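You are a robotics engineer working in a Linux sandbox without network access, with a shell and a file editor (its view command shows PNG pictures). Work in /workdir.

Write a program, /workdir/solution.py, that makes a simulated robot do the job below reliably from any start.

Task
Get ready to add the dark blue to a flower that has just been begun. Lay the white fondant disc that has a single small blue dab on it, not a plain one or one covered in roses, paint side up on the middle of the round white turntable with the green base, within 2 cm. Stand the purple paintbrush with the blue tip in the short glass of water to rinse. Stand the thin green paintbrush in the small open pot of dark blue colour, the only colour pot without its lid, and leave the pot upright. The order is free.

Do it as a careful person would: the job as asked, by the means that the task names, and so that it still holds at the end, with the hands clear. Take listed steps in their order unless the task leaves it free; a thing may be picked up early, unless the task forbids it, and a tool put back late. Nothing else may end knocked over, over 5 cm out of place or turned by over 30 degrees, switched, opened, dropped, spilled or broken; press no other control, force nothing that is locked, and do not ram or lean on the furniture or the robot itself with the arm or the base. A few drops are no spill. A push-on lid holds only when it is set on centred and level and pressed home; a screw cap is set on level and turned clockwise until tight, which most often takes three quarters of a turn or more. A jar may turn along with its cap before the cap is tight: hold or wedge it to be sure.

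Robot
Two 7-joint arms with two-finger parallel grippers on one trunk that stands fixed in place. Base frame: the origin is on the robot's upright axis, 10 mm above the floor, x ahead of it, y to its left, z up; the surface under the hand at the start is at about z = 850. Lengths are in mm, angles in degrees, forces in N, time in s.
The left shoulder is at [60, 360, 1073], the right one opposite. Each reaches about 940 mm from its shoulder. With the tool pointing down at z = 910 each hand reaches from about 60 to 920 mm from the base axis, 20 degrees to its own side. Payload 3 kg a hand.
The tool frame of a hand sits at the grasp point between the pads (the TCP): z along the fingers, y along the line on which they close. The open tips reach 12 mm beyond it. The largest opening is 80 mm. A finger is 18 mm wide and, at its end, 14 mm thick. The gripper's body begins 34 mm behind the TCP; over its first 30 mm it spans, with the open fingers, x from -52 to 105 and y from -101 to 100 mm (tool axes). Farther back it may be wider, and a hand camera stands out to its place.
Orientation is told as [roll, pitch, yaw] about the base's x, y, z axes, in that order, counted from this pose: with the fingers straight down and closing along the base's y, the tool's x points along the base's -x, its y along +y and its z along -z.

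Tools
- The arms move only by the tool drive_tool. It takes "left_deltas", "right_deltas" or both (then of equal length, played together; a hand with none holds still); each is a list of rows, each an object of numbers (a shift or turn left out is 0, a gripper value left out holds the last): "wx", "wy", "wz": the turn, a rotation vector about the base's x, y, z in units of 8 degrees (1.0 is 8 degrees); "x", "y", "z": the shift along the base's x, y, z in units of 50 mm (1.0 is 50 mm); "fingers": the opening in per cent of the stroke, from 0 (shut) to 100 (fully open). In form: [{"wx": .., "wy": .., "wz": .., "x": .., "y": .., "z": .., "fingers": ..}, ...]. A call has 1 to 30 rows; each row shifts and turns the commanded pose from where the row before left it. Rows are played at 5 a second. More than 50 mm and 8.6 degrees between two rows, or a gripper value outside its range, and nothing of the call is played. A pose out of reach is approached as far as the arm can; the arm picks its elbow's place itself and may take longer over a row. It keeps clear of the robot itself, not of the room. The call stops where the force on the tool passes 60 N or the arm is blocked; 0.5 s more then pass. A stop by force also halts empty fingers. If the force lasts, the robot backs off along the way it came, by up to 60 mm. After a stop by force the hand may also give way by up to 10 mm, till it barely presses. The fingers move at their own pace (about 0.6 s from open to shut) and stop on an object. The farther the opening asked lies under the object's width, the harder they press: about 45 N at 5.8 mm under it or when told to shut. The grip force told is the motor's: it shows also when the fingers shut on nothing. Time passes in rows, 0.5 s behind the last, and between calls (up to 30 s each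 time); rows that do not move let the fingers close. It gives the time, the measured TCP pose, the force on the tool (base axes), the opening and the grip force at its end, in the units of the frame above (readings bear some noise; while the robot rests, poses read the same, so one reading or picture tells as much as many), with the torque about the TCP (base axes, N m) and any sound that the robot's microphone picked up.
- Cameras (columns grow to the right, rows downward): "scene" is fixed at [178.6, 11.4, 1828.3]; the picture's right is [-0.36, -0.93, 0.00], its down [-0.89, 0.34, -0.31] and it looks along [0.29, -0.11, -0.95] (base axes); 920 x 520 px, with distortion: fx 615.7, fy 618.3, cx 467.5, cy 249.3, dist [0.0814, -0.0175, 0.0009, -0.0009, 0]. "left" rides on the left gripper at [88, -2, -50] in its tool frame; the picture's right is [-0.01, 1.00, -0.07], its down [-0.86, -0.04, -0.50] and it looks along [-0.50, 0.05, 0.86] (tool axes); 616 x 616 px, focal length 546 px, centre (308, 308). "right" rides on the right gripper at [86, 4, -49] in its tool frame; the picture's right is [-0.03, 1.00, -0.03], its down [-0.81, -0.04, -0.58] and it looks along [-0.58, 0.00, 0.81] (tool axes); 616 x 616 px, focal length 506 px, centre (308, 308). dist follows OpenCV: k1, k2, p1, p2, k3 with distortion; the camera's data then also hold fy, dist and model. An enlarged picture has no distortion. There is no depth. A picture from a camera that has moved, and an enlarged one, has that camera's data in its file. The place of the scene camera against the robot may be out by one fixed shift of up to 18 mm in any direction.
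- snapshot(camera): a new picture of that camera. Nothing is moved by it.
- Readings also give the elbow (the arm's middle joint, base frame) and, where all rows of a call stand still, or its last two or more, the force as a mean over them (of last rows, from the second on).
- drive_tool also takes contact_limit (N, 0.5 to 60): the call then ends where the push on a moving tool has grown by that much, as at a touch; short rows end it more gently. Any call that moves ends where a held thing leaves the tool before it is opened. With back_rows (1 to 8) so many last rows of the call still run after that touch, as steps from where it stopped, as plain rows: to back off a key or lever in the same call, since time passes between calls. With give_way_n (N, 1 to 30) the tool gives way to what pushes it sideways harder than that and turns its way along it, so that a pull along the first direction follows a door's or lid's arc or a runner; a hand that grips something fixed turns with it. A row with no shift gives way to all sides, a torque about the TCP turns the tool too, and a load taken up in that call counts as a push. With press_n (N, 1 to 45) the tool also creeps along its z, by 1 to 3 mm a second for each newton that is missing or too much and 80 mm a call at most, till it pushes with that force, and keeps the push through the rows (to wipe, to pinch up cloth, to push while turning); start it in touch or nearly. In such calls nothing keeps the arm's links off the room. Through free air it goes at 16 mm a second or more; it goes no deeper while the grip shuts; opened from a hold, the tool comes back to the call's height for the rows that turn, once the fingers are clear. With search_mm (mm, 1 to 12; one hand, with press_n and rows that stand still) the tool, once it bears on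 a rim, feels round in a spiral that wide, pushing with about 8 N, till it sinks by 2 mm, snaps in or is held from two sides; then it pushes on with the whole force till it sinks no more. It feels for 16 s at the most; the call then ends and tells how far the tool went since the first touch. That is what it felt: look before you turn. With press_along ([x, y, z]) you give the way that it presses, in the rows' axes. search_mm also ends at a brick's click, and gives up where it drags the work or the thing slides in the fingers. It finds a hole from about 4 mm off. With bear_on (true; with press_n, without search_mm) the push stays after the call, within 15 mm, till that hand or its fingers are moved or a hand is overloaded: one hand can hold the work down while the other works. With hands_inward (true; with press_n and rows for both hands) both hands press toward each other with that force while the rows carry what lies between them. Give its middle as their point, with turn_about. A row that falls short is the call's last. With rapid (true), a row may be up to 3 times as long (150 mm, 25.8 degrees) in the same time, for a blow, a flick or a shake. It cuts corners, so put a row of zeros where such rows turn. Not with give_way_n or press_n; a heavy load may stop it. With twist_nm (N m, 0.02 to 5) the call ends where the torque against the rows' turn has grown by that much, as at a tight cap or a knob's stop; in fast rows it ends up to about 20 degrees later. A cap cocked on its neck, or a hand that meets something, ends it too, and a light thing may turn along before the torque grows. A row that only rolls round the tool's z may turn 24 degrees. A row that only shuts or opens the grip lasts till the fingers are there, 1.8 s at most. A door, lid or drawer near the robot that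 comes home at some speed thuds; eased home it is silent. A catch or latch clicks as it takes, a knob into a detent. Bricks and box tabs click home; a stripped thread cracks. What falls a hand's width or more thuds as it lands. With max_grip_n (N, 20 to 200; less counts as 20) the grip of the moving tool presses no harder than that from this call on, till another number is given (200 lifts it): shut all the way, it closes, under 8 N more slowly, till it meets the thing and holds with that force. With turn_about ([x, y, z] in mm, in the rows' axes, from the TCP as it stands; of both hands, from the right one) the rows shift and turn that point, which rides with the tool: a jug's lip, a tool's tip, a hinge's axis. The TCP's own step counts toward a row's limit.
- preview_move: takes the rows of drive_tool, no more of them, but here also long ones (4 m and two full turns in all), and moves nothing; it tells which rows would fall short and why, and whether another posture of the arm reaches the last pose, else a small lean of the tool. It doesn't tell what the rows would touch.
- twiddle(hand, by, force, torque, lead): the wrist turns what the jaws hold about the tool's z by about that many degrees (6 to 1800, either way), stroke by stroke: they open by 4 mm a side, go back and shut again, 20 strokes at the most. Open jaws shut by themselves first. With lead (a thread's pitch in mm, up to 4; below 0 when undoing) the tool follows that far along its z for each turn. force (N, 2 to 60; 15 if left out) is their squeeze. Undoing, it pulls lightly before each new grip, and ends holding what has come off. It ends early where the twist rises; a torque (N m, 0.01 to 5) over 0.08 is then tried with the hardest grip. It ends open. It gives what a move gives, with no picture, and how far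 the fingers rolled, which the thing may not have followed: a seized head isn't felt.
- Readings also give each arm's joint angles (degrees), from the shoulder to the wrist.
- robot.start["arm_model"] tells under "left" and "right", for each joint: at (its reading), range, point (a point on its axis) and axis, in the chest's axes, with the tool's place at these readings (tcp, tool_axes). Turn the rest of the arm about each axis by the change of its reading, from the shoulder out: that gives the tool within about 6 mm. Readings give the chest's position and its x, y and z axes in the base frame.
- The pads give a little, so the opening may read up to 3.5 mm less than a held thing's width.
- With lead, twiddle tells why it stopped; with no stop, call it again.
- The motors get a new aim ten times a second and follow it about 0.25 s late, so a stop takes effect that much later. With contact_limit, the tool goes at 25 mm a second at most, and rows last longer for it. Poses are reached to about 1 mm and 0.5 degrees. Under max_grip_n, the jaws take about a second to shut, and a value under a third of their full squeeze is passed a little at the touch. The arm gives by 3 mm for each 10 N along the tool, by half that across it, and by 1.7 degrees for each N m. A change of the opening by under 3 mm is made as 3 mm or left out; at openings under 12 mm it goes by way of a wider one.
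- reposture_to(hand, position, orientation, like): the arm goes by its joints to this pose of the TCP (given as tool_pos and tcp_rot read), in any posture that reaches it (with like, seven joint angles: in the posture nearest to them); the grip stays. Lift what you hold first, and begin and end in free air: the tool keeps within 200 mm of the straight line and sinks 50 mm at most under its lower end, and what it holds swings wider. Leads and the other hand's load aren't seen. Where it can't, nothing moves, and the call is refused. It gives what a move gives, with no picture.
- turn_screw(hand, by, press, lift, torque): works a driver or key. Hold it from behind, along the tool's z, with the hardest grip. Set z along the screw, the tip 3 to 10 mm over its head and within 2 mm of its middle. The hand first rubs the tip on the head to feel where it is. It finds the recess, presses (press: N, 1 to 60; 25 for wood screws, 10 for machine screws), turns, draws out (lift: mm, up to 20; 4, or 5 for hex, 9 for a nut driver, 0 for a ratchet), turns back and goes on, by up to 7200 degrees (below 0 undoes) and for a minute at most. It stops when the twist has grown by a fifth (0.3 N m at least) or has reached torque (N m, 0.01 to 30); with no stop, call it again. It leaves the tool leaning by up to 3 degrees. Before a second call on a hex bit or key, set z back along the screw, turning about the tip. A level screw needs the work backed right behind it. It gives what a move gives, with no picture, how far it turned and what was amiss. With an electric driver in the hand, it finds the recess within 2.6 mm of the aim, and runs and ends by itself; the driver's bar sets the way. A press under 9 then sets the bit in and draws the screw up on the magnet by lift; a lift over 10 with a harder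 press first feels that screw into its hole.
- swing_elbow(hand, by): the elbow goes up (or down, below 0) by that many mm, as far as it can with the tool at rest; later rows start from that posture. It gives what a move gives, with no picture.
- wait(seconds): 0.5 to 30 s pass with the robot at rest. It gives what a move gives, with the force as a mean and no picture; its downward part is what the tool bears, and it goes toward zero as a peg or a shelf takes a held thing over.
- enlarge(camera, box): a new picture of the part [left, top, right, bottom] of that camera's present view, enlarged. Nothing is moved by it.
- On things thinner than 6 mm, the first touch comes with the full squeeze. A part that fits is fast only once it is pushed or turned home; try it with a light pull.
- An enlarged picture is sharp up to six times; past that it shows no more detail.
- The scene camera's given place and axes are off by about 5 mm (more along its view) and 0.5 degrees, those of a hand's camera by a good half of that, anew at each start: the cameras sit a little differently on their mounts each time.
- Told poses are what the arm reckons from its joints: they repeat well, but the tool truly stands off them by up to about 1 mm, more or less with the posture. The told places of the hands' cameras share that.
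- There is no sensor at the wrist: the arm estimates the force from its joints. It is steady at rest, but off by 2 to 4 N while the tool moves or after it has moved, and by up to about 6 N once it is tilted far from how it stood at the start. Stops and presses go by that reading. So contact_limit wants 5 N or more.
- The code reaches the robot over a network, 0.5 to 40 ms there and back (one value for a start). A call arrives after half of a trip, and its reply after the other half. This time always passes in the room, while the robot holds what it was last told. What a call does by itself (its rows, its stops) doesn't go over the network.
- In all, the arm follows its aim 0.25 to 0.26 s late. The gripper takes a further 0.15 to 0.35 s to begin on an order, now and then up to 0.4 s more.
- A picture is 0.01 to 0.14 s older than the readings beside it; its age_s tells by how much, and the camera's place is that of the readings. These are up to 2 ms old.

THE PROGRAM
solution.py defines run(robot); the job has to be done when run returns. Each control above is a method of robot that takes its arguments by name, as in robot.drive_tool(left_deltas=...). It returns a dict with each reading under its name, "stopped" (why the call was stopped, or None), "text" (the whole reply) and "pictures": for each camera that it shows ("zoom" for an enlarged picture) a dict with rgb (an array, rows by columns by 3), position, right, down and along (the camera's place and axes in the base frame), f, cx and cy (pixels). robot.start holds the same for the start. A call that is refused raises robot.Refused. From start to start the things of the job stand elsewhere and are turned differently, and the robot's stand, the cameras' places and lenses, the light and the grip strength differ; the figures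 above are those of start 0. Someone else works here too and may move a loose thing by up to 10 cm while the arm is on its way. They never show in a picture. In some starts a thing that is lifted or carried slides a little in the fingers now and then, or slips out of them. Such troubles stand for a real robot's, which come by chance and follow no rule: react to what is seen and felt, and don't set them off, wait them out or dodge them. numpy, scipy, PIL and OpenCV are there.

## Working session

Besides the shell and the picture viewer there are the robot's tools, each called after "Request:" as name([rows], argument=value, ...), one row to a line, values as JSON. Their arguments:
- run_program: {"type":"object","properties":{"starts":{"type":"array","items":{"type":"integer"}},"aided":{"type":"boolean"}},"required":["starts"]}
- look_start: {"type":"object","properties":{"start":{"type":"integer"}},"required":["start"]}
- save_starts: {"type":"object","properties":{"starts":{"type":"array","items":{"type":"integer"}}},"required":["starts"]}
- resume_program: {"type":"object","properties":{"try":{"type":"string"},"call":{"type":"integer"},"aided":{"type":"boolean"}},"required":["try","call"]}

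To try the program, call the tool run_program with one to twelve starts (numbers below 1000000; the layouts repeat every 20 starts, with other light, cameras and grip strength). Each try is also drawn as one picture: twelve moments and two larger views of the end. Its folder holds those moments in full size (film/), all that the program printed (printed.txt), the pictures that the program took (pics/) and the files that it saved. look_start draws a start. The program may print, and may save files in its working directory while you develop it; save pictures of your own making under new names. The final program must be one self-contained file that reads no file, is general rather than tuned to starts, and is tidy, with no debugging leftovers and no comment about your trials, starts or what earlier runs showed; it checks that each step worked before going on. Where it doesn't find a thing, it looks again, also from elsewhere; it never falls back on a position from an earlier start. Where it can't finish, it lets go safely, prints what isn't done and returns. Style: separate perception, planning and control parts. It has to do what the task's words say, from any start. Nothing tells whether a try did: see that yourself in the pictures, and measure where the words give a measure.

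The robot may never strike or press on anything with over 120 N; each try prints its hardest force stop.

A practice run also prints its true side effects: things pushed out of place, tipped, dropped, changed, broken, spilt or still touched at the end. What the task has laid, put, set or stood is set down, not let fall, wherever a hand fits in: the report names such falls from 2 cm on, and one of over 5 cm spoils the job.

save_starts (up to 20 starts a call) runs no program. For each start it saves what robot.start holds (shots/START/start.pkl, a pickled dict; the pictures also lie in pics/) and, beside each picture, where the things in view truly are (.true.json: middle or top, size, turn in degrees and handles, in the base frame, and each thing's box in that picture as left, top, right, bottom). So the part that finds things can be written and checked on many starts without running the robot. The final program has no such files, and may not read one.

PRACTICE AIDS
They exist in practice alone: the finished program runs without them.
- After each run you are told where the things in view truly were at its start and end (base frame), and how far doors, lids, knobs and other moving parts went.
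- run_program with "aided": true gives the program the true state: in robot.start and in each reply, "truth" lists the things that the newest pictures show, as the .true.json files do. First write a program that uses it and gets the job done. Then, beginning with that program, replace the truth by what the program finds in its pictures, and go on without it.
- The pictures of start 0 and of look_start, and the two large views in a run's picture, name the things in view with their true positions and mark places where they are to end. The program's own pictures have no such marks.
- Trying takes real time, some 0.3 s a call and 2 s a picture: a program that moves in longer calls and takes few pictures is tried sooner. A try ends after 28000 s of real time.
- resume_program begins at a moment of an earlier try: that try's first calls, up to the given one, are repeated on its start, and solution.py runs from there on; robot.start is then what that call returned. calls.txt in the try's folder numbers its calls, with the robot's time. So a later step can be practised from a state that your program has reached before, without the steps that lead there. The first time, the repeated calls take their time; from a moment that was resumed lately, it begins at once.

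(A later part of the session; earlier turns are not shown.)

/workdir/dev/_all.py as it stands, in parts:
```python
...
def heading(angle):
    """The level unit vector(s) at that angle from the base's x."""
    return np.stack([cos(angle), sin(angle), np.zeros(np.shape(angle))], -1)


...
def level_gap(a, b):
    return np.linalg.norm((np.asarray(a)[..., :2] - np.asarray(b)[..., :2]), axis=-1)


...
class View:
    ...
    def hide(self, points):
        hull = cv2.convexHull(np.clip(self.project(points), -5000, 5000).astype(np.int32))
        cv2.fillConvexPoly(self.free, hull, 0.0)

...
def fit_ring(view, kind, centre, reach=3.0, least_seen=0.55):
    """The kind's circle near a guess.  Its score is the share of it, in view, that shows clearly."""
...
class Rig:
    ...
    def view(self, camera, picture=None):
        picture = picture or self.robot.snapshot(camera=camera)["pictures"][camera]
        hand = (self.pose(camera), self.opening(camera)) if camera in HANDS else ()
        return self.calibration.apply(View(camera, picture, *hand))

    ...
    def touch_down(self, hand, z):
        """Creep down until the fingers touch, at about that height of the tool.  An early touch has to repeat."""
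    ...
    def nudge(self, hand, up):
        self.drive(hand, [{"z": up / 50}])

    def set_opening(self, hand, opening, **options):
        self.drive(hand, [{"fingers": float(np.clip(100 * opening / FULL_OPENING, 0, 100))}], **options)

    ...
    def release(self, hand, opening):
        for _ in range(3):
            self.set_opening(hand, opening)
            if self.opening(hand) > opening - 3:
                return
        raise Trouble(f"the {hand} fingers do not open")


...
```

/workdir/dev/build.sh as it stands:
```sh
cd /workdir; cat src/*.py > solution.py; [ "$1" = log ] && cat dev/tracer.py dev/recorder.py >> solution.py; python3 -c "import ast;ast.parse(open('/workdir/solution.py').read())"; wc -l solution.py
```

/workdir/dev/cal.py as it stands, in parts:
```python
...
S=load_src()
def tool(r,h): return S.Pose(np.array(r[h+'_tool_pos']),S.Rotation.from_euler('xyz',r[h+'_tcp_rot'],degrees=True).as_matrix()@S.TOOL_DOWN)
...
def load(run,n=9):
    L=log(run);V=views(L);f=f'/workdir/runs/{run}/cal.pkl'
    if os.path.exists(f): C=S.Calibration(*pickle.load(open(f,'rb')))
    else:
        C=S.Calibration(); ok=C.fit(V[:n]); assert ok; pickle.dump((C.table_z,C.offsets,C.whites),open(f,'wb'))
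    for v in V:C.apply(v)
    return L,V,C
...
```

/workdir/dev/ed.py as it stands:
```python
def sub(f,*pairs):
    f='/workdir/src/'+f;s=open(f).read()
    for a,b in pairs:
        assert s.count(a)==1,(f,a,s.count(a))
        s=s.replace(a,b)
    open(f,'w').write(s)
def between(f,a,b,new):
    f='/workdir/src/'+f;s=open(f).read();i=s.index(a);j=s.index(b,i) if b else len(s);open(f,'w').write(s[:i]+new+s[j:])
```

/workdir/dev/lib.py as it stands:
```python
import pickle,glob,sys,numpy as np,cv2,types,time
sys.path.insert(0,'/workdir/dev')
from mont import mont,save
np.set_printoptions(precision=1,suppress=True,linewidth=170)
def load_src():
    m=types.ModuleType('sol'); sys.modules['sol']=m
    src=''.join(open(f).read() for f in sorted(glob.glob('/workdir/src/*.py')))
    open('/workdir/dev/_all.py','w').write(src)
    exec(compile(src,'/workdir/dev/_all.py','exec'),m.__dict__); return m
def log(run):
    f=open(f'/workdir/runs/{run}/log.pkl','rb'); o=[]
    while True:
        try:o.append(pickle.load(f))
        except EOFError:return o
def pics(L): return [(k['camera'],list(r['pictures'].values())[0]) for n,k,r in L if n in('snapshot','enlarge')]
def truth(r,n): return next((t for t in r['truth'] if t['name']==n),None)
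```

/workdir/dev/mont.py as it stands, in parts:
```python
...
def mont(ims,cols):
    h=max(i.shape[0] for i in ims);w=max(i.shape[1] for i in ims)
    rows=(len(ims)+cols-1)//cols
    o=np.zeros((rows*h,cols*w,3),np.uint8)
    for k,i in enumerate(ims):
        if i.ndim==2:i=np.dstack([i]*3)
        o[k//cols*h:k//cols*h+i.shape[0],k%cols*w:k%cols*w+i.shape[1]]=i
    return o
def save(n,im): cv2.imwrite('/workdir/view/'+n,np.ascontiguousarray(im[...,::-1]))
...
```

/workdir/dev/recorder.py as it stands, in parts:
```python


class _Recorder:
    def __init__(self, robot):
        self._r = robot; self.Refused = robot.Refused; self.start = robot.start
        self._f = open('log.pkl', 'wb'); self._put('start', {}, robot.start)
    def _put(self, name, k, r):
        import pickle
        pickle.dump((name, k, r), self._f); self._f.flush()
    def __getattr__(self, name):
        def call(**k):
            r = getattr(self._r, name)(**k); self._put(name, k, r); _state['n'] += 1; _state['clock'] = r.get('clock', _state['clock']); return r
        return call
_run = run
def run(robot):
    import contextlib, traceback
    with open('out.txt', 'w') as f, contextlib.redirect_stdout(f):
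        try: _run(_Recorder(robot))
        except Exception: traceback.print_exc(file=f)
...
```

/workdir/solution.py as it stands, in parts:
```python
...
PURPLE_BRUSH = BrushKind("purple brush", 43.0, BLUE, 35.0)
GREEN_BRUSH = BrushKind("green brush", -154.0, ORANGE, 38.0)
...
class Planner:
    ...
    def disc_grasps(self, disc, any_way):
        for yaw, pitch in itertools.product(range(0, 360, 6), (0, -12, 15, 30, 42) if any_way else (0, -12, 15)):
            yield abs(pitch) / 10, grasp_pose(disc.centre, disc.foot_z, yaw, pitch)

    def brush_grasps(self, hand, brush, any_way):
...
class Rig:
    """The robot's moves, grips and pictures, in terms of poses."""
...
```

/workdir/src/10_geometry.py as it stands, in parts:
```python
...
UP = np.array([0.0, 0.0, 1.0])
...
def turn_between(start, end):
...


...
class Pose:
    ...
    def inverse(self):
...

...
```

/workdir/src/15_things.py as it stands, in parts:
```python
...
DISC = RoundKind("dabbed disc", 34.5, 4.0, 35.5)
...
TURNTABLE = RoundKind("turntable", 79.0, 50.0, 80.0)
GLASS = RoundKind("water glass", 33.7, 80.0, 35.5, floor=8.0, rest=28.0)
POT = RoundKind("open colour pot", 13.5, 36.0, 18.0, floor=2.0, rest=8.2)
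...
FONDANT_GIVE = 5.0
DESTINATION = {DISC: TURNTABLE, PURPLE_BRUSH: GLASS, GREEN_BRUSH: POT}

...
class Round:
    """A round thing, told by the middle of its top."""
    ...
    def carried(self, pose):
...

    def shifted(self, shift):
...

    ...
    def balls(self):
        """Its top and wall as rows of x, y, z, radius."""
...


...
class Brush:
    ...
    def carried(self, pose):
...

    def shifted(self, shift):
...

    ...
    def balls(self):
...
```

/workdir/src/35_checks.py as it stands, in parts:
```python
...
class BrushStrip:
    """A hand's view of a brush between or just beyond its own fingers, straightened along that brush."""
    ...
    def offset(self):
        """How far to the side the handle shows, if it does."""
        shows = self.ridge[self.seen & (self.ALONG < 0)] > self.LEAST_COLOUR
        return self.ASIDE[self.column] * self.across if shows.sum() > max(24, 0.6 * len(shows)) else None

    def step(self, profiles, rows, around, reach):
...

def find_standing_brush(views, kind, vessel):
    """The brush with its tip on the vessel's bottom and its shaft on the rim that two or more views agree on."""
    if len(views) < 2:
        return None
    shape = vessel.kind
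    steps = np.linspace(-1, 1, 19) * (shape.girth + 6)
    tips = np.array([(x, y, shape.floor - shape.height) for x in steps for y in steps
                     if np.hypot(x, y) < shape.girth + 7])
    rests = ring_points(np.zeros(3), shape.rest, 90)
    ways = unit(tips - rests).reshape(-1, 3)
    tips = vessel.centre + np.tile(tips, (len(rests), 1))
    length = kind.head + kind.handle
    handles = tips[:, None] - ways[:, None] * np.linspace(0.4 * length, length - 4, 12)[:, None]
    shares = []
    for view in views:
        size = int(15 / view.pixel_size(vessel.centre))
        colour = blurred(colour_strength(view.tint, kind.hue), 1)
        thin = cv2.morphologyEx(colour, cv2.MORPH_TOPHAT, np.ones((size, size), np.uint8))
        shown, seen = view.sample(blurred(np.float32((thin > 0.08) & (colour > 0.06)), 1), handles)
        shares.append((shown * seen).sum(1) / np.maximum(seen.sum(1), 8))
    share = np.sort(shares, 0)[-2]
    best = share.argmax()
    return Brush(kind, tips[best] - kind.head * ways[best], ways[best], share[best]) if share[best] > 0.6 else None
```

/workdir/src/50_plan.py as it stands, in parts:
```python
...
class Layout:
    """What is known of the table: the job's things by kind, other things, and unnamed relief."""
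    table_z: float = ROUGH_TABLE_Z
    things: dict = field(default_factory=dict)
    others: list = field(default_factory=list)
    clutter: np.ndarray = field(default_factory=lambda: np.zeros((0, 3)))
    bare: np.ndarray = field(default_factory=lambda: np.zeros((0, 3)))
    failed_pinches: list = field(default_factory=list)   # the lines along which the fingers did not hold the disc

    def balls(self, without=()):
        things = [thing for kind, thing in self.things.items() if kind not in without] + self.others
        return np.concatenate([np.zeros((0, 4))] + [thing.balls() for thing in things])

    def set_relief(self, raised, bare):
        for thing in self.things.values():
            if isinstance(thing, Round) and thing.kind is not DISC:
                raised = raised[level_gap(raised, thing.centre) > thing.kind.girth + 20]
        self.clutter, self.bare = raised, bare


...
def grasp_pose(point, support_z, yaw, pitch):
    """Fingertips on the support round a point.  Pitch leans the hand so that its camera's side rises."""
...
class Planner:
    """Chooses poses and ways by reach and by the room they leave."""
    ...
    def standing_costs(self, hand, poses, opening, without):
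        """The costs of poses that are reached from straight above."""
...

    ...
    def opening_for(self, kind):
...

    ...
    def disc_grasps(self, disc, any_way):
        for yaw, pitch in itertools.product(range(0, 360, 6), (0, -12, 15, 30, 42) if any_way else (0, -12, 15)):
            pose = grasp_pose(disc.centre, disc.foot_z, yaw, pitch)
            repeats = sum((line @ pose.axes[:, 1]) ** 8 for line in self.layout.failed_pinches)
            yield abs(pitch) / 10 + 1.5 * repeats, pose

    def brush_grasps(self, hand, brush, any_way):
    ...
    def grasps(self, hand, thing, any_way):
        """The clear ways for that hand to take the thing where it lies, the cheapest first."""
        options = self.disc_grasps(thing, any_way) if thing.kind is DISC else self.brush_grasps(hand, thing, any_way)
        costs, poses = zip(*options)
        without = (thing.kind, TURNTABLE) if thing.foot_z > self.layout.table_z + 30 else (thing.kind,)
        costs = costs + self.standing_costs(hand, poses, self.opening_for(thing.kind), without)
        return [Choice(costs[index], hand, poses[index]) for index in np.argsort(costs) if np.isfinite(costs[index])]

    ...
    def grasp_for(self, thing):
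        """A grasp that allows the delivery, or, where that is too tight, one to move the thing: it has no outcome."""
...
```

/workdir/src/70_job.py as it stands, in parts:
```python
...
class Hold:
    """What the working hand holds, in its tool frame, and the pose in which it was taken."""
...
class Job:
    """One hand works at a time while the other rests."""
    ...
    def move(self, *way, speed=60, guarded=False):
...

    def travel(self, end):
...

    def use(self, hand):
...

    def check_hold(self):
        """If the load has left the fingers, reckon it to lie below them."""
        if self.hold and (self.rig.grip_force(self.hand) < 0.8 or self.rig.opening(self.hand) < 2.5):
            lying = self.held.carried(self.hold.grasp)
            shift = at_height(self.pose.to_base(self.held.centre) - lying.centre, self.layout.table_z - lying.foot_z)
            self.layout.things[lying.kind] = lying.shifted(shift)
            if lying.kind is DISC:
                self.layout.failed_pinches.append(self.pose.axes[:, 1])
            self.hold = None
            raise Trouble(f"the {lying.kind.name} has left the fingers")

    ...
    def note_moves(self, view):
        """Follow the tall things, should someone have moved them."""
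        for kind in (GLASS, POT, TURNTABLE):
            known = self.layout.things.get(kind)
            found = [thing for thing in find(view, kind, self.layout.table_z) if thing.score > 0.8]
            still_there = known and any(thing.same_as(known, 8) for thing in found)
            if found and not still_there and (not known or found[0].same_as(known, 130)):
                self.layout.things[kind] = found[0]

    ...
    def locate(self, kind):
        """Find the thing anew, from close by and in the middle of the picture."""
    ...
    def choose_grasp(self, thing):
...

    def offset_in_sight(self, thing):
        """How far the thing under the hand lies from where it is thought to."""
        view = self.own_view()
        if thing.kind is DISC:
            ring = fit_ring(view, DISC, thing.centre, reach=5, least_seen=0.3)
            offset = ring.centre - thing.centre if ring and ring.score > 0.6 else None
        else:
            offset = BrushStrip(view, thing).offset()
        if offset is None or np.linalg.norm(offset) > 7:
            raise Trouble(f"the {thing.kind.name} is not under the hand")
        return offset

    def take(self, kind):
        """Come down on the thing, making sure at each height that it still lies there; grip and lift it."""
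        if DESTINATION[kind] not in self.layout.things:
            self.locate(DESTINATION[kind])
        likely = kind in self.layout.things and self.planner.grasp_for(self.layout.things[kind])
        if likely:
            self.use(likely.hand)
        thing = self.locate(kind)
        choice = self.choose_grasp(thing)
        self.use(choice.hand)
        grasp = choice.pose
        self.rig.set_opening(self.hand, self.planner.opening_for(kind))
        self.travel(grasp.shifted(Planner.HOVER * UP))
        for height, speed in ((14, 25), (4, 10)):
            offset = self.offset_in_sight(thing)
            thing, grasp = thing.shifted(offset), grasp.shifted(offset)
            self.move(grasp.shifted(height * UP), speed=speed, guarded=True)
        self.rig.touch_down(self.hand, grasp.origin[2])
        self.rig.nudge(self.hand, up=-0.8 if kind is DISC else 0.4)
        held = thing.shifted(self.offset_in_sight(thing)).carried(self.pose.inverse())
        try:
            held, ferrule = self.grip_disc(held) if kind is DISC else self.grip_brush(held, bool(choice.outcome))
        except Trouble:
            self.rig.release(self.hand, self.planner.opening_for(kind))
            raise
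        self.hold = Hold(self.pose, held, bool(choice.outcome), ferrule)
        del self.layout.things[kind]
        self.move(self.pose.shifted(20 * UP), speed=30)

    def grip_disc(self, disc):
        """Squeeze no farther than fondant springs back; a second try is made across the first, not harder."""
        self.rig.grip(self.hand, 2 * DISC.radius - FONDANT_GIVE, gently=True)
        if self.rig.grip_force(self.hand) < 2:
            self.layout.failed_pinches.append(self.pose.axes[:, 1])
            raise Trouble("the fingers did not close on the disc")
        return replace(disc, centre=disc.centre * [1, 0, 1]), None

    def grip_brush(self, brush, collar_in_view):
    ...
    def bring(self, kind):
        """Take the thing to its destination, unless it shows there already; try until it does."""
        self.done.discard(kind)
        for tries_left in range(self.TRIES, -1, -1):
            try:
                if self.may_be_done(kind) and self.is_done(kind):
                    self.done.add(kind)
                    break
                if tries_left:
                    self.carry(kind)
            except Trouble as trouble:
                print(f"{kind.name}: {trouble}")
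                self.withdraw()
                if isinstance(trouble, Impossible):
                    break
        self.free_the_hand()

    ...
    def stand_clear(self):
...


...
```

View /workdir/view/a.png

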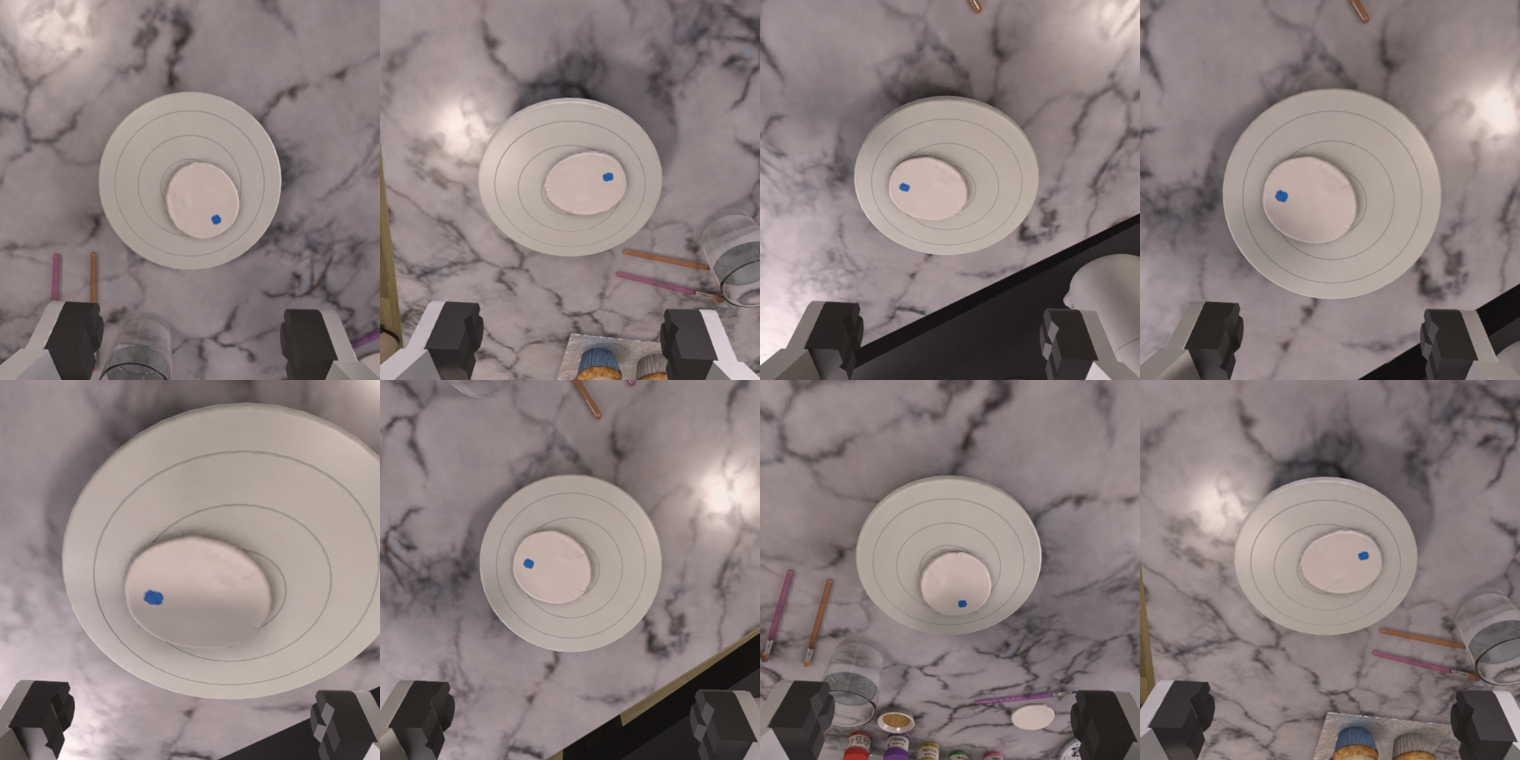

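```bash
cd /workdir/dev && python3 - <<'E'
from cal import *
rng=np.random.default_rng(0);T=[];F=[]
for d in sorted(glob.glob('/workdir/runs/01[34]*'))[::2]+['/workdir/runs/014_start19']:
    run=d.split('/')[-1]
    if run=='014_start13':continue
    L,V,C=load(run)
    for v in V[9:]:
        t=v.reply.get('truth') and truth(v.reply,'part-painted topper')
        if not t or v.tool is None or v.last[v.camera+'_gripper_width']<78:continue
        c=np.array(t['centre'])+[0,0,2]
        if S.level_gap(c,v.tool.origin)>12 or v.tool.origin[2]-c[2]>75:continue
        r=S.fit_ring(v,S.DISC,c,5,.3);T.append(r.score if r else 0)
        for k in range(6):
            r=S.fit_ring(v,S.DISC,c+rng.uniform(15,60)*S.heading(rng.uniform(0,360)),5,.3)
            if r:F.append(r.score)
print(np.sort(T)[:14]*100,len(T));print(np.sort(F)[-14:]*100,len(F))
E
```

```text
[58.3 59.1 59.2 60.8 69.2 69.9 74.  74.3 75.  75.2 75.2 76.4 77.9 78.3] 64
[48.4 48.6 48.8 49.2 50.  50.  51.4 51.7 52.6 52.8 52.8 54.5 55.6 63.2] 371
```

```bash
cd /workdir/dev && python3 - <<'E'
from ed import *
sub('70_job.py',("""    except Trouble as trouble:
        print(f"Stopped: {trouble}")
    finally:
        job.stand_clear()
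""","""    except Exception as trouble:   # whatever went wrong, the load is still put down and the outcome told
        print(f"Stopped: {trouble}")
    job.stand_clear()
"""))
E
cat >> tracer.py <<'E'
_work = Job.work
def _w(self):
    try: _work(self)
    except Exception:
        import traceback, sys; traceback.print_exc(file=sys.stdout); raise
Job.work = _w
E
sh build.sh log; cat sm.py
```

```text
1813 solution.py
from cal import *
def tb(t,k):
    u=S.heading(t['yaw'])*S.sin(t['tilt'])+S.UP*S.cos(t['tilt'])
    return S.Brush(k,np.array(t['centre'])+u*(k.handle-k.head)/2,u)
for d in sorted(sum((glob.glob(f'/workdir/runs/{a}*') for a in sys.argv[1:]),[]),key=lambda d:(d.split('_')[0],int(d.split('start')[1].split('_')[0]))):
    run=d.split('/')[-1];L=log(run);o=[run];T={};prevw={};gmax=0;fmax=0
    for i,(n,k,r) in enumerate(L):
        old=dict(T)
        for t in (r.get('truth') or [])[::-1]:
            if not(t['name']=='gel colour pot' and t['centre'][0]>780):T[t['name']]=t
        if n!='drive_tool':continue
        h='left' if 'left_deltas' in k else 'right';w=r[h+'_gripper_width']
        fmax=max(fmax,np.linalg.norm(r[h+'_contact_force']))
        if w>50:gmax=max(gmax,r[h+'_finger_force'])
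        if r['stopped'] and not(k.get('contact_limit')==6 and 'as much as' in r['stopped']) and 'fingers' not in k[h+'_deltas'][0]:o.append(f"[#{i} {r['stopped'][25:70]}]")
        if T and prevw.get(h,80)<9<w and old['green liner brush']['tilt']>130 and np.linalg.norm(np.array(r[h+'_tool_pos'])-old['green liner brush']['centre'])<60:
            t=old['green liner brush'];b=tb(t,S.GREEN_BRUSH);p=old['gel colour pot']
            o.append(f"rel L{180-t['tilt']} tip{S.level_gap(b.tip,p['centre']):.1f} z{b.tip[2]-p['foot_top_z'][0]:.1f} pt{p['tilt']}")
        prevw[h]=w
    if T:
        p0=truth(L[0][2],'gel colour pot');p=T['gel colour pot']
        o.append(f"| disc {S.level_gap(T['part-painted topper']['centre'],T['turntable plate']['centre']):.0f} green {180-T['green liner brush']['tilt']} purple {180-T['purple paintbrush']['tilt']}"+(f" pot {S.level_gap(p['centre'],p0['centre']):.0f}mm {S.wrap(p['yaw']-p0['yaw']):.0f}deg" if p0 else ''))
    o.append(f"grip {gmax} F {fmax:.0f}")
    print(*o)
    for l in open(d+'/out.txt'):
        if not l.startswith(('  #','Done')):print('     ',l[:150].rstrip())
```

Request:
run_program(starts=[13,19,21,10,33,39], aided=true)

```text
start 13: the program ran to its end; ended at 235 s after 128 calls; force stops 0; side effects: none; picture: runs/023_start13/film.png
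truly, at the start (base frame, mm): part-painted topper middle [604.0, -71.0, 856.0], turned 154.0 degrees; turntable top top [538.0, -232.0, 904.0], turned -89.0 degrees; purple paintbrush middle [725.0, -27.0, 858.0], turned -56.0 degrees; water glass middle [394.0, -68.0, 894.0], turned -72.0 degrees; green liner brush middle [528.0, 294.0, 858.0], turned -89.0 degrees; gel colour pot middle [403.0, 27.0, 872.0], turned -143.0 degrees; turntable plate middle [538.0, -232.0, 899.0], turned to -0.0 degrees (shut 0.0, open 360.0); orange wash brush middle [706.0, -330.0, 858.0], turned -180.0 degrees; pink dusting brush middle [713.0, -376.0, 858.0], turned 176.0 degrees; cupcake middle [669.0, -565.0, 885.0]
truly, at the end (base frame, mm): part-painted topper middle [540.0, -234.0, 906.0], turned 153.0 degrees; turntable top top [538.0, -232.0, 904.0], turned -89.0 degrees; purple paintbrush middle [379.0, -79.0, 924.0], turned 43.0 degrees; water glass middle [394.0, -68.0, 894.0], turned -72.0 degrees; green liner brush middle [381.0, 43.0, 918.0], turned -55.0 degrees; gel colour pot middle [404.0, 26.0, 872.0], turned -144.0 degrees; turntable plate middle [538.0, -232.0, 899.0], turned to -0.5 degrees (shut 0.0, open 360.0)
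truly, parts that move: turntable plate turns from 0 (shut) to 360 (open) degrees: -0 at the start, -0.5 to -0 on the way, -0.5 at the end
Done: dabbed disc to turntable
Done: purple brush to water glass
Done: green brush to open colour pot

start 19: the program ran to its end; ended at 235 s after 129 calls; force stops 0; side effects: none; picture: runs/023_start19/film.png
truly, at the start (base frame, mm): part-painted topper middle [568.0, -171.0, 854.0], turned 113.0 degrees; turntable top top [494.0, -333.0, 901.0], turned -93.0 degrees; purple paintbrush middle [696.0, -143.0, 855.0], turned -60.0 degrees; water glass middle [685.0, -386.0, 891.0], turned -80.0 degrees; green liner brush middle [524.0, 192.0, 855.0], turned -93.0 degrees; gel colour pot middle [562.0, 6.0, 869.0], turned 158.0 degrees; turntable plate middle [494.0, -333.0, 896.0], turned to -0.0 degrees (shut 0.0, open 360.0)
truly, at the end (base frame, mm): part-painted topper middle [493.0, -333.0, 904.0], turned 98.0 degrees; turntable top top [495.0, -333.0, 901.0], turned -93.0 degrees; purple paintbrush middle [694.0, -402.0, 921.0], turned 113.0 degrees; water glass middle [685.0, -386.0, 891.0], turned -80.0 degrees; green liner brush middle [559.0, -21.0, 916.0], turned 79.0 degrees; gel colour pot middle [563.0, 7.0, 869.0], turned 157.0 degrees; turntable plate middle [495.0, -333.0, 896.0], turned to 0.2 degrees (shut 0.0, open 360.0); icing turntable middle [495.0, -333.0, 870.0], turned -93.0 degrees
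truly, parts that move: turntable plate turns from 0 (shut) to 360 (open) degrees: -0 at the start, -0 to 0.2 on the way, 0.2 at the end
Done: dabbed disc to turntable
Done: purple brush to water glass
Done: green brush to open colour pot

start 21: the program ran to its end; ended at 237 s after 128 calls; force stops 0; side effects: none; picture: runs/023_start21/film.png
truly, at the start (base frame, mm): part-painted topper middle [529.0, 24.0, 854.0], turned 60.0 degrees; turntable top top [450.0, -329.0, 902.0], turned -91.0 degrees; purple paintbrush middle [643.0, -129.0, 856.0], turned -57.0 degrees; water glass middle [393.0, -102.0, 892.0], turned 155.0 degrees; green liner brush middle [456.0, 197.0, 856.0], turned -91.0 degrees; gel colour pot middle [374.0, 17.0, 870.0], turned 155.0 degrees; turntable plate middle [450.0, -329.0, 896.0], turned to 0.0 degrees (shut 0.0, open 360.0); icing turntable middle [450.0, -329.0, 871.0], turned -91.0 degrees; fondant lump middle [611.0, 310.0, 863.0]; orange wash brush middle [615.0, -432.0, 856.0], turned 178.0 degrees; paint palette middle [712.0, 80.0, 859.0], turned -120.0 degrees; cocktail stick middle [720.0, 262.0, 857.0], turned 10.0 degrees; cocktail stick middle [733.0, 265.0, 857.0], turned 11.0 degrees; stick dish middle [739.0, 266.0, 856.0], turned -80.0 degrees; cocktail stick middle [745.0, 267.0, 857.0], turned 10.0 degrees; pink dusting brush middle [621.0, -478.0, 856.0], turned 174.0 degrees
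truly, at the end (base frame, mm): part-painted topper middle [451.0, -329.0, 904.0], turned 60.0 degrees; turntable top top [450.0, -329.0, 902.0], turned -90.0 degrees; purple paintbrush middle [410.0, -109.0, 921.0], turned 163.0 degrees; water glass middle [393.0, -102.0, 892.0], turned 155.0 degrees; green liner brush middle [354.0, 34.0, 916.0], turned -43.0 degrees; gel colour pot middle [375.0, 16.0, 870.0], turned 155.0 degrees; turntable plate middle [450.0, -329.0, 896.0], turned to 0.5 degrees (shut 0.0, open 360.0); icing turntable middle [450.0, -329.0, 871.0], turned -91.0 degrees
truly, parts that move: turntable plate turns from 0 (shut) to 360 (open) degrees: 0 at the start, 0 to 0.5 on the way, 0.5 at the end
Done: dabbed disc to turntable
Done: purple brush to water glass
Done: green brush to open colour pot

start 10: the program ran to its end; ended at 413 s after 217 calls; force stops 0; side effects: none; picture: runs/023_start10/film.png
truly, at the start (base frame, mm): part-painted topper middle [454.0, -67.0, 855.0], turned 155.0 degrees; turntable top top [467.0, -324.0, 903.0], turned -93.0 degrees; purple paintbrush middle [667.0, -133.0, 857.0], turned -60.0 degrees; water glass middle [685.0, -283.0, 893.0], turned 12.0 degrees; green liner brush middle [493.0, 201.0, 857.0], turned -93.0 degrees; gel colour pot middle [367.0, -164.0, 871.0], turned 90.0 degrees; turntable plate middle [467.0, -324.0, 897.0], turned to -0.0 degrees (shut 0.0, open 360.0); paint palette middle [746.0, 70.0, 860.0], turned -112.0 degrees; plain topper middle [703.0, -92.0, 855.0], turned -141.0 degrees; fondant lump middle [652.0, 308.0, 864.0]; orange wash brush middle [628.0, -434.0, 857.0], turned 176.0 degrees; white lid middle [870.0, -47.0, 887.0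], turned -79.0 degrees; pink lid middle [846.0, -104.0, 887.0], turned -96.0 degrees; cocktail stick middle [769.0, 292.0, 858.0], turned -32.0 degrees; cocktail stick middle [781.0, 284.0, 858.0], turned -31.0 degrees
truly, at the end (base frame, mm): part-painted topper middle [462.0, -213.0, 855.0], turned 156.0 degrees; turntable top top [467.0, -324.0, 903.0], turned -93.0 degrees; purple paintbrush middle [698.0, -274.0, 920.0], turned -117.0 degrees; water glass middle [685.0, -283.0, 893.0], turned 12.0 degrees; green liner brush middle [353.0, -185.0, 917.0], turned 66.0 degrees; gel colour pot middle [369.0, -162.0, 871.0], turned 91.0 degrees; turntable plate middle [467.0, -324.0, 897.0], turned to -0.0 degrees (shut 0.0, open 360.0); icing turntable middle [467.0, -324.0, 872.0], turned -93.0 degrees
truly, parts that move: turntable plate turns from 0 (shut) to 360 (open) degrees: -0 at the start, -0 to -0 on the way, -0 at the end
abbed disc is not under the hand
dabbed disc: the dabbed disc is not under the hand
dabbed disc: the dabbed disc is not under the hand
dabbed disc: the dabbed disc is not under the hand
dabbed disc: the dabbed disc is not under the hand
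dabbed disc: the dabbed disc is not under the hand
dabbed disc: the dabbed disc is not under the hand
dabbed disc: the dabbed disc is not under the hand
dabbed disc: the dabbed disc is not under the hand
dabbed disc: the dabbed disc is not under the hand
dabbed disc: the dabbed disc is not under the hand
dabbed disc: the dabbed disc is not under the hand
Not done: dabbed disc to turntable
Done: purple brush to water glass
Done: green brush to open colour pot

start 33: the program ran to its end; ended at 231 s after 128 calls; force stops 0; side effects: none; picture: runs/023_start33/film.png
truly, at the start (base frame, mm): part-painted topper middle [604.0, -71.0, 856.0], turned 154.0 degrees; turntable top top [538.0, -232.0, 904.0], turned -89.0 degrees; purple paintbrush middle [725.0, -27.0, 858.0], turned -56.0 degrees; water glass middle [394.0, -68.0, 894.0], turned -72.0 degrees; green liner brush middle [528.0, 294.0, 858.0], turned -89.0 degrees; gel colour pot middle [403.0, 27.0, 872.0], turned -143.0 degrees; turntable plate middle [538.0, -232.0, 899.0], turned to -0.0 degrees (shut 0.0, open 360.0); orange wash brush middle [706.0, -330.0, 858.0], turned -180.0 degrees; pink dusting brush middle [713.0, -376.0, 858.0], turned 176.0 degrees; paint palette middle [786.0, 169.0, 861.0], turned -78.0 degrees; fondant lump middle [679.0, 411.0, 865.0]; gold dust pan middle [843.0, -113.0, 860.0], turned -66.0 degrees; purple lid middle [906.0, -160.0, 888.0], turned -78.0 degrees; plain topper middle [768.0, 2.0, 856.0], turned -43.0 degrees; red lid middle [929.0, -218.0, 888.0], turned -99.0 degrees; gel colour pot middle [906.0, -160.0, 872.0], turned -78.0 degrees
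truly, at the end (base frame, mm): part-painted topper middle [537.0, -231.0, 906.0], turned 154.0 degrees; turntable top top [538.0, -232.0, 904.0], turned -89.0 degrees; purple paintbrush middle [411.0, -74.0, 923.0], turned 171.0 degrees; water glass middle [394.0, -68.0, 894.0], turned -72.0 degrees; green liner brush middle [381.0, 42.0, 918.0], turned -53.0 degrees; gel colour pot middle [404.0, 26.0, 872.0], turned -143.0 degrees; turntable plate middle [538.0, -232.0, 899.0], turned to 0.0 degrees (shut 0.0, open 360.0)
truly, parts that move: turntable plate turns from 0 (shut) to 360 (open) degrees: -0 at the start, -0 to -0 on the way, 0 at the end
Done: dabbed disc to turntable
Done: purple brush to water glass
Done: green brush to open colour pot

start 39: the program ran to its end; ended at 235 s after 129 calls; force stops 0; side effects: none; picture: runs/023_start39/film.png
truly, at the start (base frame, mm): part-painted topper middle [568.0, -171.0, 854.0], turned 113.0 degrees; turntable top top [494.0, -333.0, 901.0], turned -93.0 degrees; purple paintbrush middle [696.0, -143.0, 855.0], turned -60.0 degrees; water glass middle [685.0, -386.0, 891.0], turned -80.0 degrees; green liner brush middle [524.0, 192.0, 855.0], turned -93.0 degrees; gel colour pot middle [562.0, 6.0, 869.0], turned 158.0 degrees; turntable plate middle [494.0, -333.0, 896.0], turned to 0.0 degrees (shut 0.0, open 360.0); paint palette middle [791.0, 68.0, 859.0], turned -49.0 degrees; orange wash brush middle [655.0, -444.0, 855.0], turned 176.0 degrees; pink dusting brush middle [658.0, -489.0, 855.0], turned 172.0 degrees; cocktail stick middle [798.0, 213.0, 857.0], turned -57.0 degrees; cocktail stick middle [790.0, 225.0, 857.0], turned -59.0 degrees; cocktail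 stick middle [783.0, 236.0, 857.0], turned -58.0 degrees; stick dish middle [787.0, 231.0, 856.0], turned -148.0 degrees; fondant lump middle [683.0, 298.0, 863.0]; cocktail stick middle [776.0, 248.0, 857.0], turned -58.0 degrees
truly, at the end (base frame, mm): part-painted topper middle [493.0, -334.0, 904.0], turned 98.0 degrees; turntable top top [494.0, -333.0, 901.0], turned -93.0 degrees; purple paintbrush middle [696.0, -401.0, 921.0], turned 115.0 degrees; water glass middle [685.0, -386.0, 891.0], turned -80.0 degrees; green liner brush middle [560.0, -22.0, 916.0], turned 71.0 degrees; gel colour pot middle [563.0, 6.0, 869.0], turned 157.0 degrees; turntable plate middle [494.0, -333.0, 896.0], turned to -0.1 degrees (shut 0.0, open 360.0); icing turntable middle [494.0, -333.0, 870.0], turned -93.0 degrees
truly, parts that move: turntable plate turns from 0 (shut) to 360 (open) degrees: 0 at the start, -0.1 to 0 on the way, -0.1 at the end
Done: dabbed disc to turntable
Done: purple brush to water glass
Done: green brush to open colour pot
```

```bash
cd /workdir/dev; python3 sm.py 023 | uniq | cut -c1-220; head -16 ../runs/023_start10/out.txt | cut -c1-150; sed -n 17,34p ../runs/023_start10/out.txt | cut -c1-130; python3 - <<'E'
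from cal import *
L,V,C=load('023_start10')
vs=[v for v in V if 36<v.call<62][:6];print([v.call for v in vs])
save('a.png',mont([cv2.resize(np.clip(v.rgb,0,255).astype(np.uint8),(440,440)) for v in vs],3))
E
```

```text
023_start10 [#36 hand): the held thing left the tool; the comm] rel L36 tip14.5 z3.3 pt1 | disc 111 green 35 purple 41 pot 3mm 1deg grip 6.8 F 5
      dabbed disc: stopped in row 13 (right hand): the held thing left the tool; the commanded pose is now the measured one
      dabbed disc: the dabbed disc is not under the hand
      Not done: dabbed disc to turntable
023_start13 rel L35 tip14.7 z3.5 pt1 | disc 3 green 36 purple 38 pot 1mm -1deg grip 9.3 F 3
023_start19 rel L36 tip16.6 z3.3 pt1 | disc 2 green 35 purple 39 pot 1mm -1deg grip 5.3 F 6
023_start21 rel L35 tip15.3 z1.5 pt2 | disc 1 green 34 purple 39 pot 1mm 0deg grip 9.1 F 4
023_start33 rel L36 tip15.8 z3.3 pt2 | disc 1 green 35 purple 39 pot 1mm 0deg grip 5.7 F 5
023_start39 rel L36 tip15.7 z3.3 pt1 | disc 1 green 35 purple 39 pot 1mm -1deg grip 5.2 F 4
  #21 39.1 survey() -> None
  #23 61.4 locate(dabbed disc) -> dabbed disc[454.3, -66.7, 856.2] s1.31
  #23 61.4 choose_grasp(dabbed disc[45) -> Choice(0.28,right,P[454.3, -66.7, 864.2] tilt0 yaw108,True)
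  #26   ring dabbed disc ([0.3, 0.1], 0.92)
  #26 67.8 offset_in_sight(dabbed disc[45) -> [0.3, 0.1, 0.0]
  #28   ring dabbed disc ([0.2, 0.3], 0.76)
  #28 70.6 offset_in_sight(dabbed disc[45) -> [0.2, 0.3, 0.0]
  #32   ring dabbed disc ([-0.0, -0.1], 0.71)
  #32 75.9 offset_in_sight(dabbed disc[45) -> [-0.0, -0.1, 0.0]
  #34 78.2 grip_disc(dabbed disc[0.) -> [dabbed disc[0.0, 0.0, 8.7] s1.31,None]
  #35 79.9 choose_delivery() -> Choice(0.09,right,P[466.6, -323.7, 914.9] tilt0 yaw108,True)
dabbed disc: stopped in row 13 (right hand): the held thing left the tool; the commanded pose is now the measured one
  #41 89.7 locate(dabbed disc) -> dabbed disc[462.2, -212.5, 856.2] s1.09
  #41 89.7 choose_grasp(dabbed disc[46) -> Choice(3.25,right,P[462.4, -213.2, 866.1] tilt15 yaw102,True)
  #44   ring dabbed disc ([0.1, -0.3], 0.79)
  #44 95.3 offset_in_sight(dabbed disc[46) -> [0.1, -0.3, 0.0]
  #46   ring dabbed disc ([-0.3, -0.1], 0.56)
  #46 98.1 offset_in_sight RAISED the dabbed disc is not under the hand
dabbed disc: the dabbed disc is not under the hand
  #49 105.0 locate(dabbed disc) -> dabbed disc[462.3, -212.5, 856.2] s1.10
  #49 105.0 choose_grasp(dabbed disc[46) -> Choice(3.26,right,P[462.5, -213.3, 866.1] tilt15 yaw102,True)
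  #52   ring dabbed disc ([0.1, -0.0], 0.78)
  #52 110.2 offset_in_sight(dabbed disc[46) -> [0.1, -0.0, 0.0]
  #54   ring dabbed disc ([-0.2, 0.6], 0.55)
  #54 112.9 offset_in_sight RAISED the dabbed disc is not under the hand
dabbed disc: the dabbed disc is not under the hand
  #57 119.6 locate(dabbed disc) -> dabbed disc[462.2, -212.2, 856.2] s1.06
  #57 119.6 choose_grasp(dabbed disc[46) -> Choice(3.22,right,P[462.3, -213.0, 866.1] tilt15 yaw102,True)
  #60   ring dabbed disc ([0.3, -0.5], 0.79)
  #60 124.9 offset_in_sight(dabbed disc[46) -> [0.3, -0.5, 0.0]
  #62   ring dabbed disc ([-0.0, 0.8], 0.58)
  #62 127.6 offset_in_sight RAISED the dabbed disc is not under the hand
dabbed disc: the dabbed disc is not under the hand
  #65 134.3 locate(dabbed disc) -> dabbed disc[462.2, -212.6, 856.2] s1.09
[39, 41, 44, 46, 49, 52]
```

View /workdir/view/a.png

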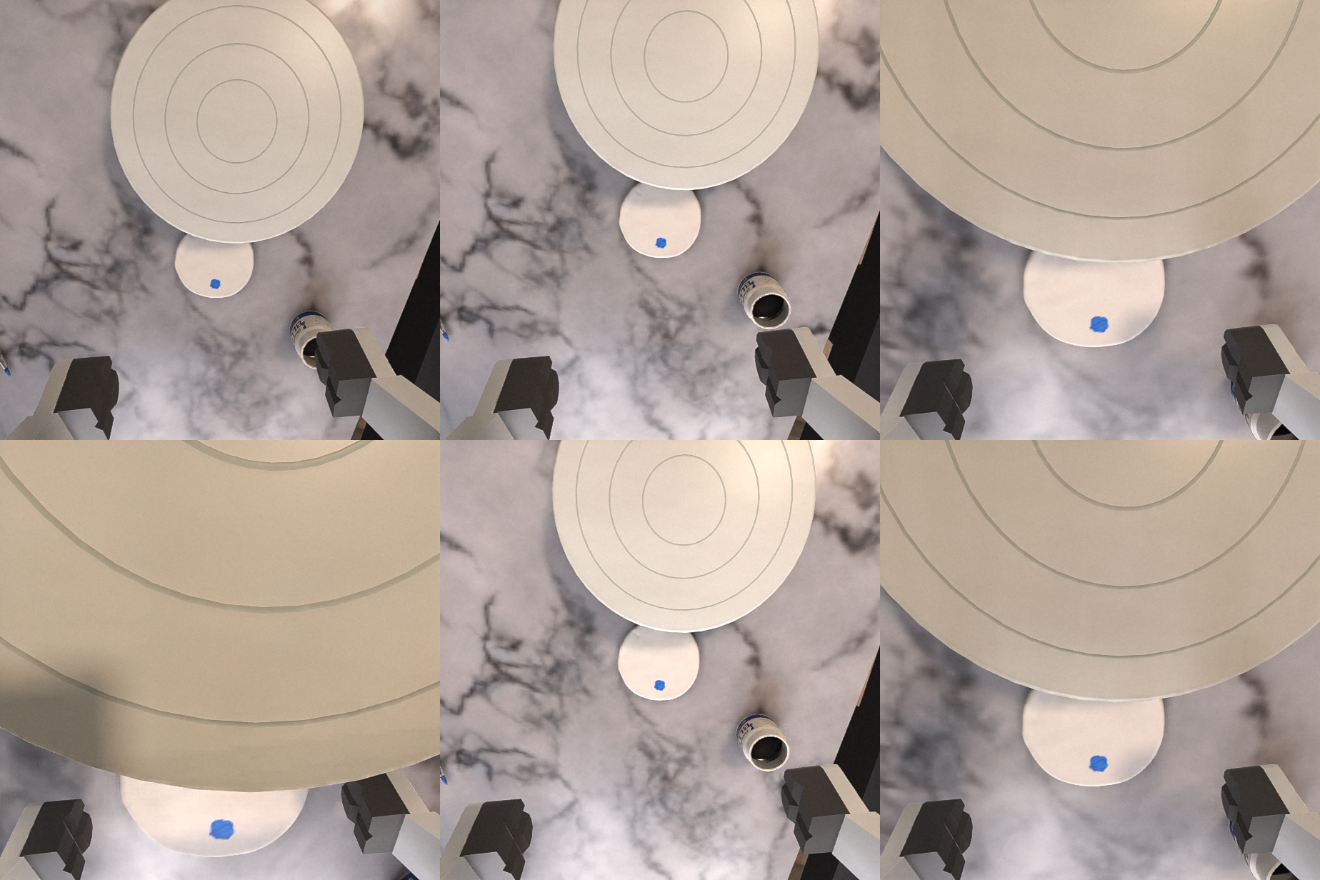

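```bash
cd /workdir/dev && grep -n "def turn_between" -A4 ../src/10_geometry.py && python3 - <<'E'
from ed import *
sub('50_plan.py',
("    failed_pinches: list = field(default_factory=list)   # the lines along which the fingers did not hold the disc\n",
 "    failed_grasps: list = field(default_factory=list)\n"),
("""            pose = grasp_pose(disc.centre, disc.foot_z, yaw, pitch)
            repeats = sum((line @ pose.axes[:, 1]) ** 8 for line in self.layout.failed_pinches)
            yield abs(pitch) / 10 + 1.5 * repeats, pose
""","""            yield abs(pitch) / 10, grasp_pose(disc.centre, disc.foot_z, yaw, pitch)
"""),
("""        \"\"\"The clear ways for that hand to take the thing where it lies, the cheapest first.\"\"\"
""","""        \"\"\"The clear ways for that hand to take the thing, the cheapest first.  Those like a failed one cost more.\"\"\"
"""),
("""        without = (thing.kind, TURNTABLE) if thing.foot_z > self.layout.table_z + 30 else (thing.kind,)
        costs = costs + self.standing_costs(hand, poses, self.opening_for(thing.kind), without)
""","""        costs = costs + self.standing_costs(hand, poses, self.opening_for(thing.kind), self.layout.with_support(thing))
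        for failed in self.layout.failed_grasps:
            costs += [1.5 * np.exp(-np.linalg.norm([*turn_between(failed.axes, pose.axes), *(failed.origin - pose.origin)]) / 25)
                      for pose in poses]
"""),
("""    def set_relief(self""","""    def with_support(self, thing):
        \"\"\"The thing's kind, and the turntable if it lies on that.\"\"\"
        return (thing.kind, TURNTABLE) if thing.foot_z > self.table_z + 30 else (thing.kind,)

    def set_relief(self"""))
sub('15_things.py',("DESTINATION = {","TALL = (GLASS, POT, TURNTABLE)\nDESTINATION = {"))
sub('35_checks.py',("""        \"\"\"How far to the side the handle shows, if it does.\"\"\"
        shows = self.ridge[self.seen & (self.ALONG < 0)] > self.LEAST_COLOUR
        return self.ASIDE[self.column] * self.across if shows.sum() > max(24, 0.6 * len(shows)) else None
""","""        \"\"\"How far to the side the handle shows: nothing if its place is out of sight, None if that is empty.\"\"\"
        shows = self.ridge[self.seen & (self.ALONG < 0)] > self.LEAST_COLOUR
        if len(shows) < 40:
            return np.zeros(3)
        return self.ASIDE[self.column] * self.across if shows.mean() > 0.6 else None
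"""),
("""def find_standing_brush(""","""def disc_offset(view, disc):
    \"\"\"How far off the disc shows: nothing if its place is out of sight, None if that is empty.\"\"\"
    ring = fit_ring(view, DISC, disc.centre, reach=5, least_seen=0.25)
    if not ring:
        return np.zeros(3)
    return ring.centre - disc.centre if ring.score > 0.6 else None


def find_standing_brush("""))
sub('70_job.py',
("for kind in (GLASS, POT, TURNTABLE):","for kind in TALL:"),
("""            if lying.kind is DISC:
                self.layout.failed_pinches.append(self.pose.axes[:, 1])
""",""),
("""            self.layout.failed_pinches.append(self.pose.axes[:, 1])
""",""),
("""Squeeze no farther than fondant springs back; a second try is made across the first, not harder.""","""Squeeze no farther than fondant springs back from."""),
("""        if thing.kind is DISC:
            ring = fit_ring(view, DISC, thing.centre, reach=5, least_seen=0.3)
            offset = ring.centre - thing.centre if ring and ring.score > 0.6 else None
        else:
            offset = BrushStrip(view, thing).offset()
""","""        for kind, tall in self.layout.things.items():
            if kind in TALL and kind not in self.layout.with_support(thing):
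                view.hide(tall.balls()[:, :3])
        offset = disc_offset(view, thing) if thing.kind is DISC else BrushStrip(view, thing).offset()
"""))
between('70_job.py','    def take(self, kind):','    def grip_disc','''    def take(self, kind):
        """Find the thing, choose a grasp, pick it up and lift it off its support."""
        if DESTINATION[kind] not in self.layout.things:
            self.locate(DESTINATION[kind])
        likely = kind in self.layout.things and self.planner.grasp_for(self.layout.things[kind])
        if likely:
            self.use(likely.hand)
        thing = self.locate(kind)
        choice = self.choose_grasp(thing)
        self.use(choice.hand)
        try:
            self.hold = self.pick(thing, choice.pose, deliverable=bool(choice.outcome))
        except Trouble:
            self.layout.failed_grasps.append(choice.pose)
            self.rig.release(self.hand, self.planner.opening_for(kind))
            raise
        del self.layout.things[kind]
        self.move(self.pose.shifted(20 * UP), speed=30)

    def pick(self, thing, grasp, deliverable):
        """Come down on the thing, making sure at each height that it still lies there, and grip it."""
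        is_disc = thing.kind is DISC
        self.rig.set_opening(self.hand, self.planner.opening_for(thing.kind))
        self.travel(grasp.shifted(Planner.HOVER * UP))
        for height, speed in ((14, 25), (4, 10)):
            offset = self.offset_in_sight(thing)
            thing, grasp = thing.shifted(offset), grasp.shifted(offset)
            self.move(grasp.shifted(height * UP), speed=speed, guarded=True)
        self.rig.touch_down(self.hand, grasp.origin[2])
        self.rig.nudge(self.hand, up=-0.8 if is_disc else 0.4)
        held = thing.shifted(self.offset_in_sight(thing)).carried(self.pose.inverse())
        held, ferrule = self.grip_disc(held) if is_disc else self.grip_brush(held, collar_in_view=deliverable)
        return Hold(self.pose, held, deliverable, ferrule)

''')
E
python3 - <<'E'
from cal import *
L,V,C=load('023_start10')
tt=S.Round(S.TURNTABLE,np.array([466.6,-323.7,C.table_z+50]));d=S.Round(S.DISC,np.array([462.2,-212.5,856.2]));ims=[]
for v in V:
    if v.call in (44,46,52,54,62):
        v.hide(tt.balls()[:,:3]);r=S.fit_ring(v,S.DISC,d.centre,5,.25);print(v.call,r and (r.centre-d.centre,r.score))
        ims.append(cv2.resize(np.clip(v.rgb*(.4+.6*v.free[...,None]),0,255).astype(np.uint8),(330,330)))
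save('a.png',mont(ims[:2],2))
E
```

```text
50:def turn_between(start, end):
51-    return Rotation.from_matrix(end @ np.swapaxes(start, -1, -2)).as_rotvec(degrees=True)
52-
53-
54-def axes_from(x, z):
44 (array([0.1, 0.3, 0. ]), np.float64(1.0))
46 (array([-0.1, -0.5,  0. ]), np.float64(0.9285714285714286))
52 (array([0.2, 0.3, 0. ]), np.float64(1.0))
54 (array([ 0.1, -0.1,  0. ]), np.float64(0.9655172413793104))
62 (array([ 0. , -0.5,  0. ]), np.float64(0.9642857142857143))
```

View /workdir/view/a.png

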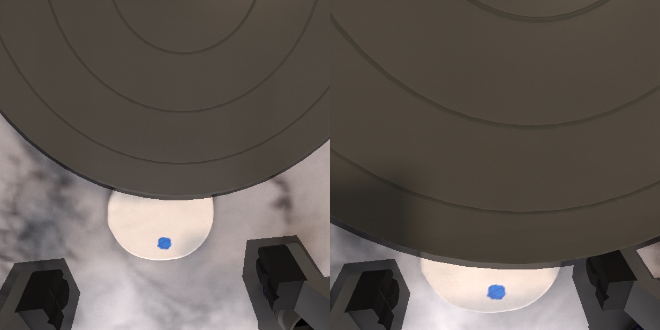

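```bash
cd /workdir && cat > dev/inject.py <<'E'

_J={};_init=Job.__init__
def _i(self,robot):
    _init(self,robot);rng=np.random.default_rng(int(abs(robot.start['left_tool_pos'][0]*1000+robot.start['pictures']['left']['f']*77)))
    _J.update(job=self,left={DISC:int(rng.integers(9,24)),PURPLE_BRUSH:int(rng.integers(9,45)),GREEN_BRUSH:int(rng.integers(9,55))})
Job.__init__=_i
_drive=Rig.drive
def _d(self,hand,rows,**o):
    J=_J.get('job')
    if J and J.hold and not o and len(rows)>3 and _J['left'][J.held.kind]>=0:
        k=J.held.kind;n=_J['left'][k];_J['left'][k]-=len(rows)
        if n<len(rows):
            rows=[dict(r) for r in rows[:n+4]];rows[n]['fingers']=100 if k is DISC else 30
            _drive(self,hand,rows);_drive(self,hand,[{}]);_drive(self,hand,[{'fingers':80 if k is DISC else 0}])
            print('INJECT',k.name,self.pose(hand).origin.round());return 'injected loss'
    return _drive(self,hand,rows,**o)
Rig.drive=_d
E
cat src/*.py dev/tracer.py dev/inject.py dev/recorder.py > solution.py
```

```text
(no output)
```

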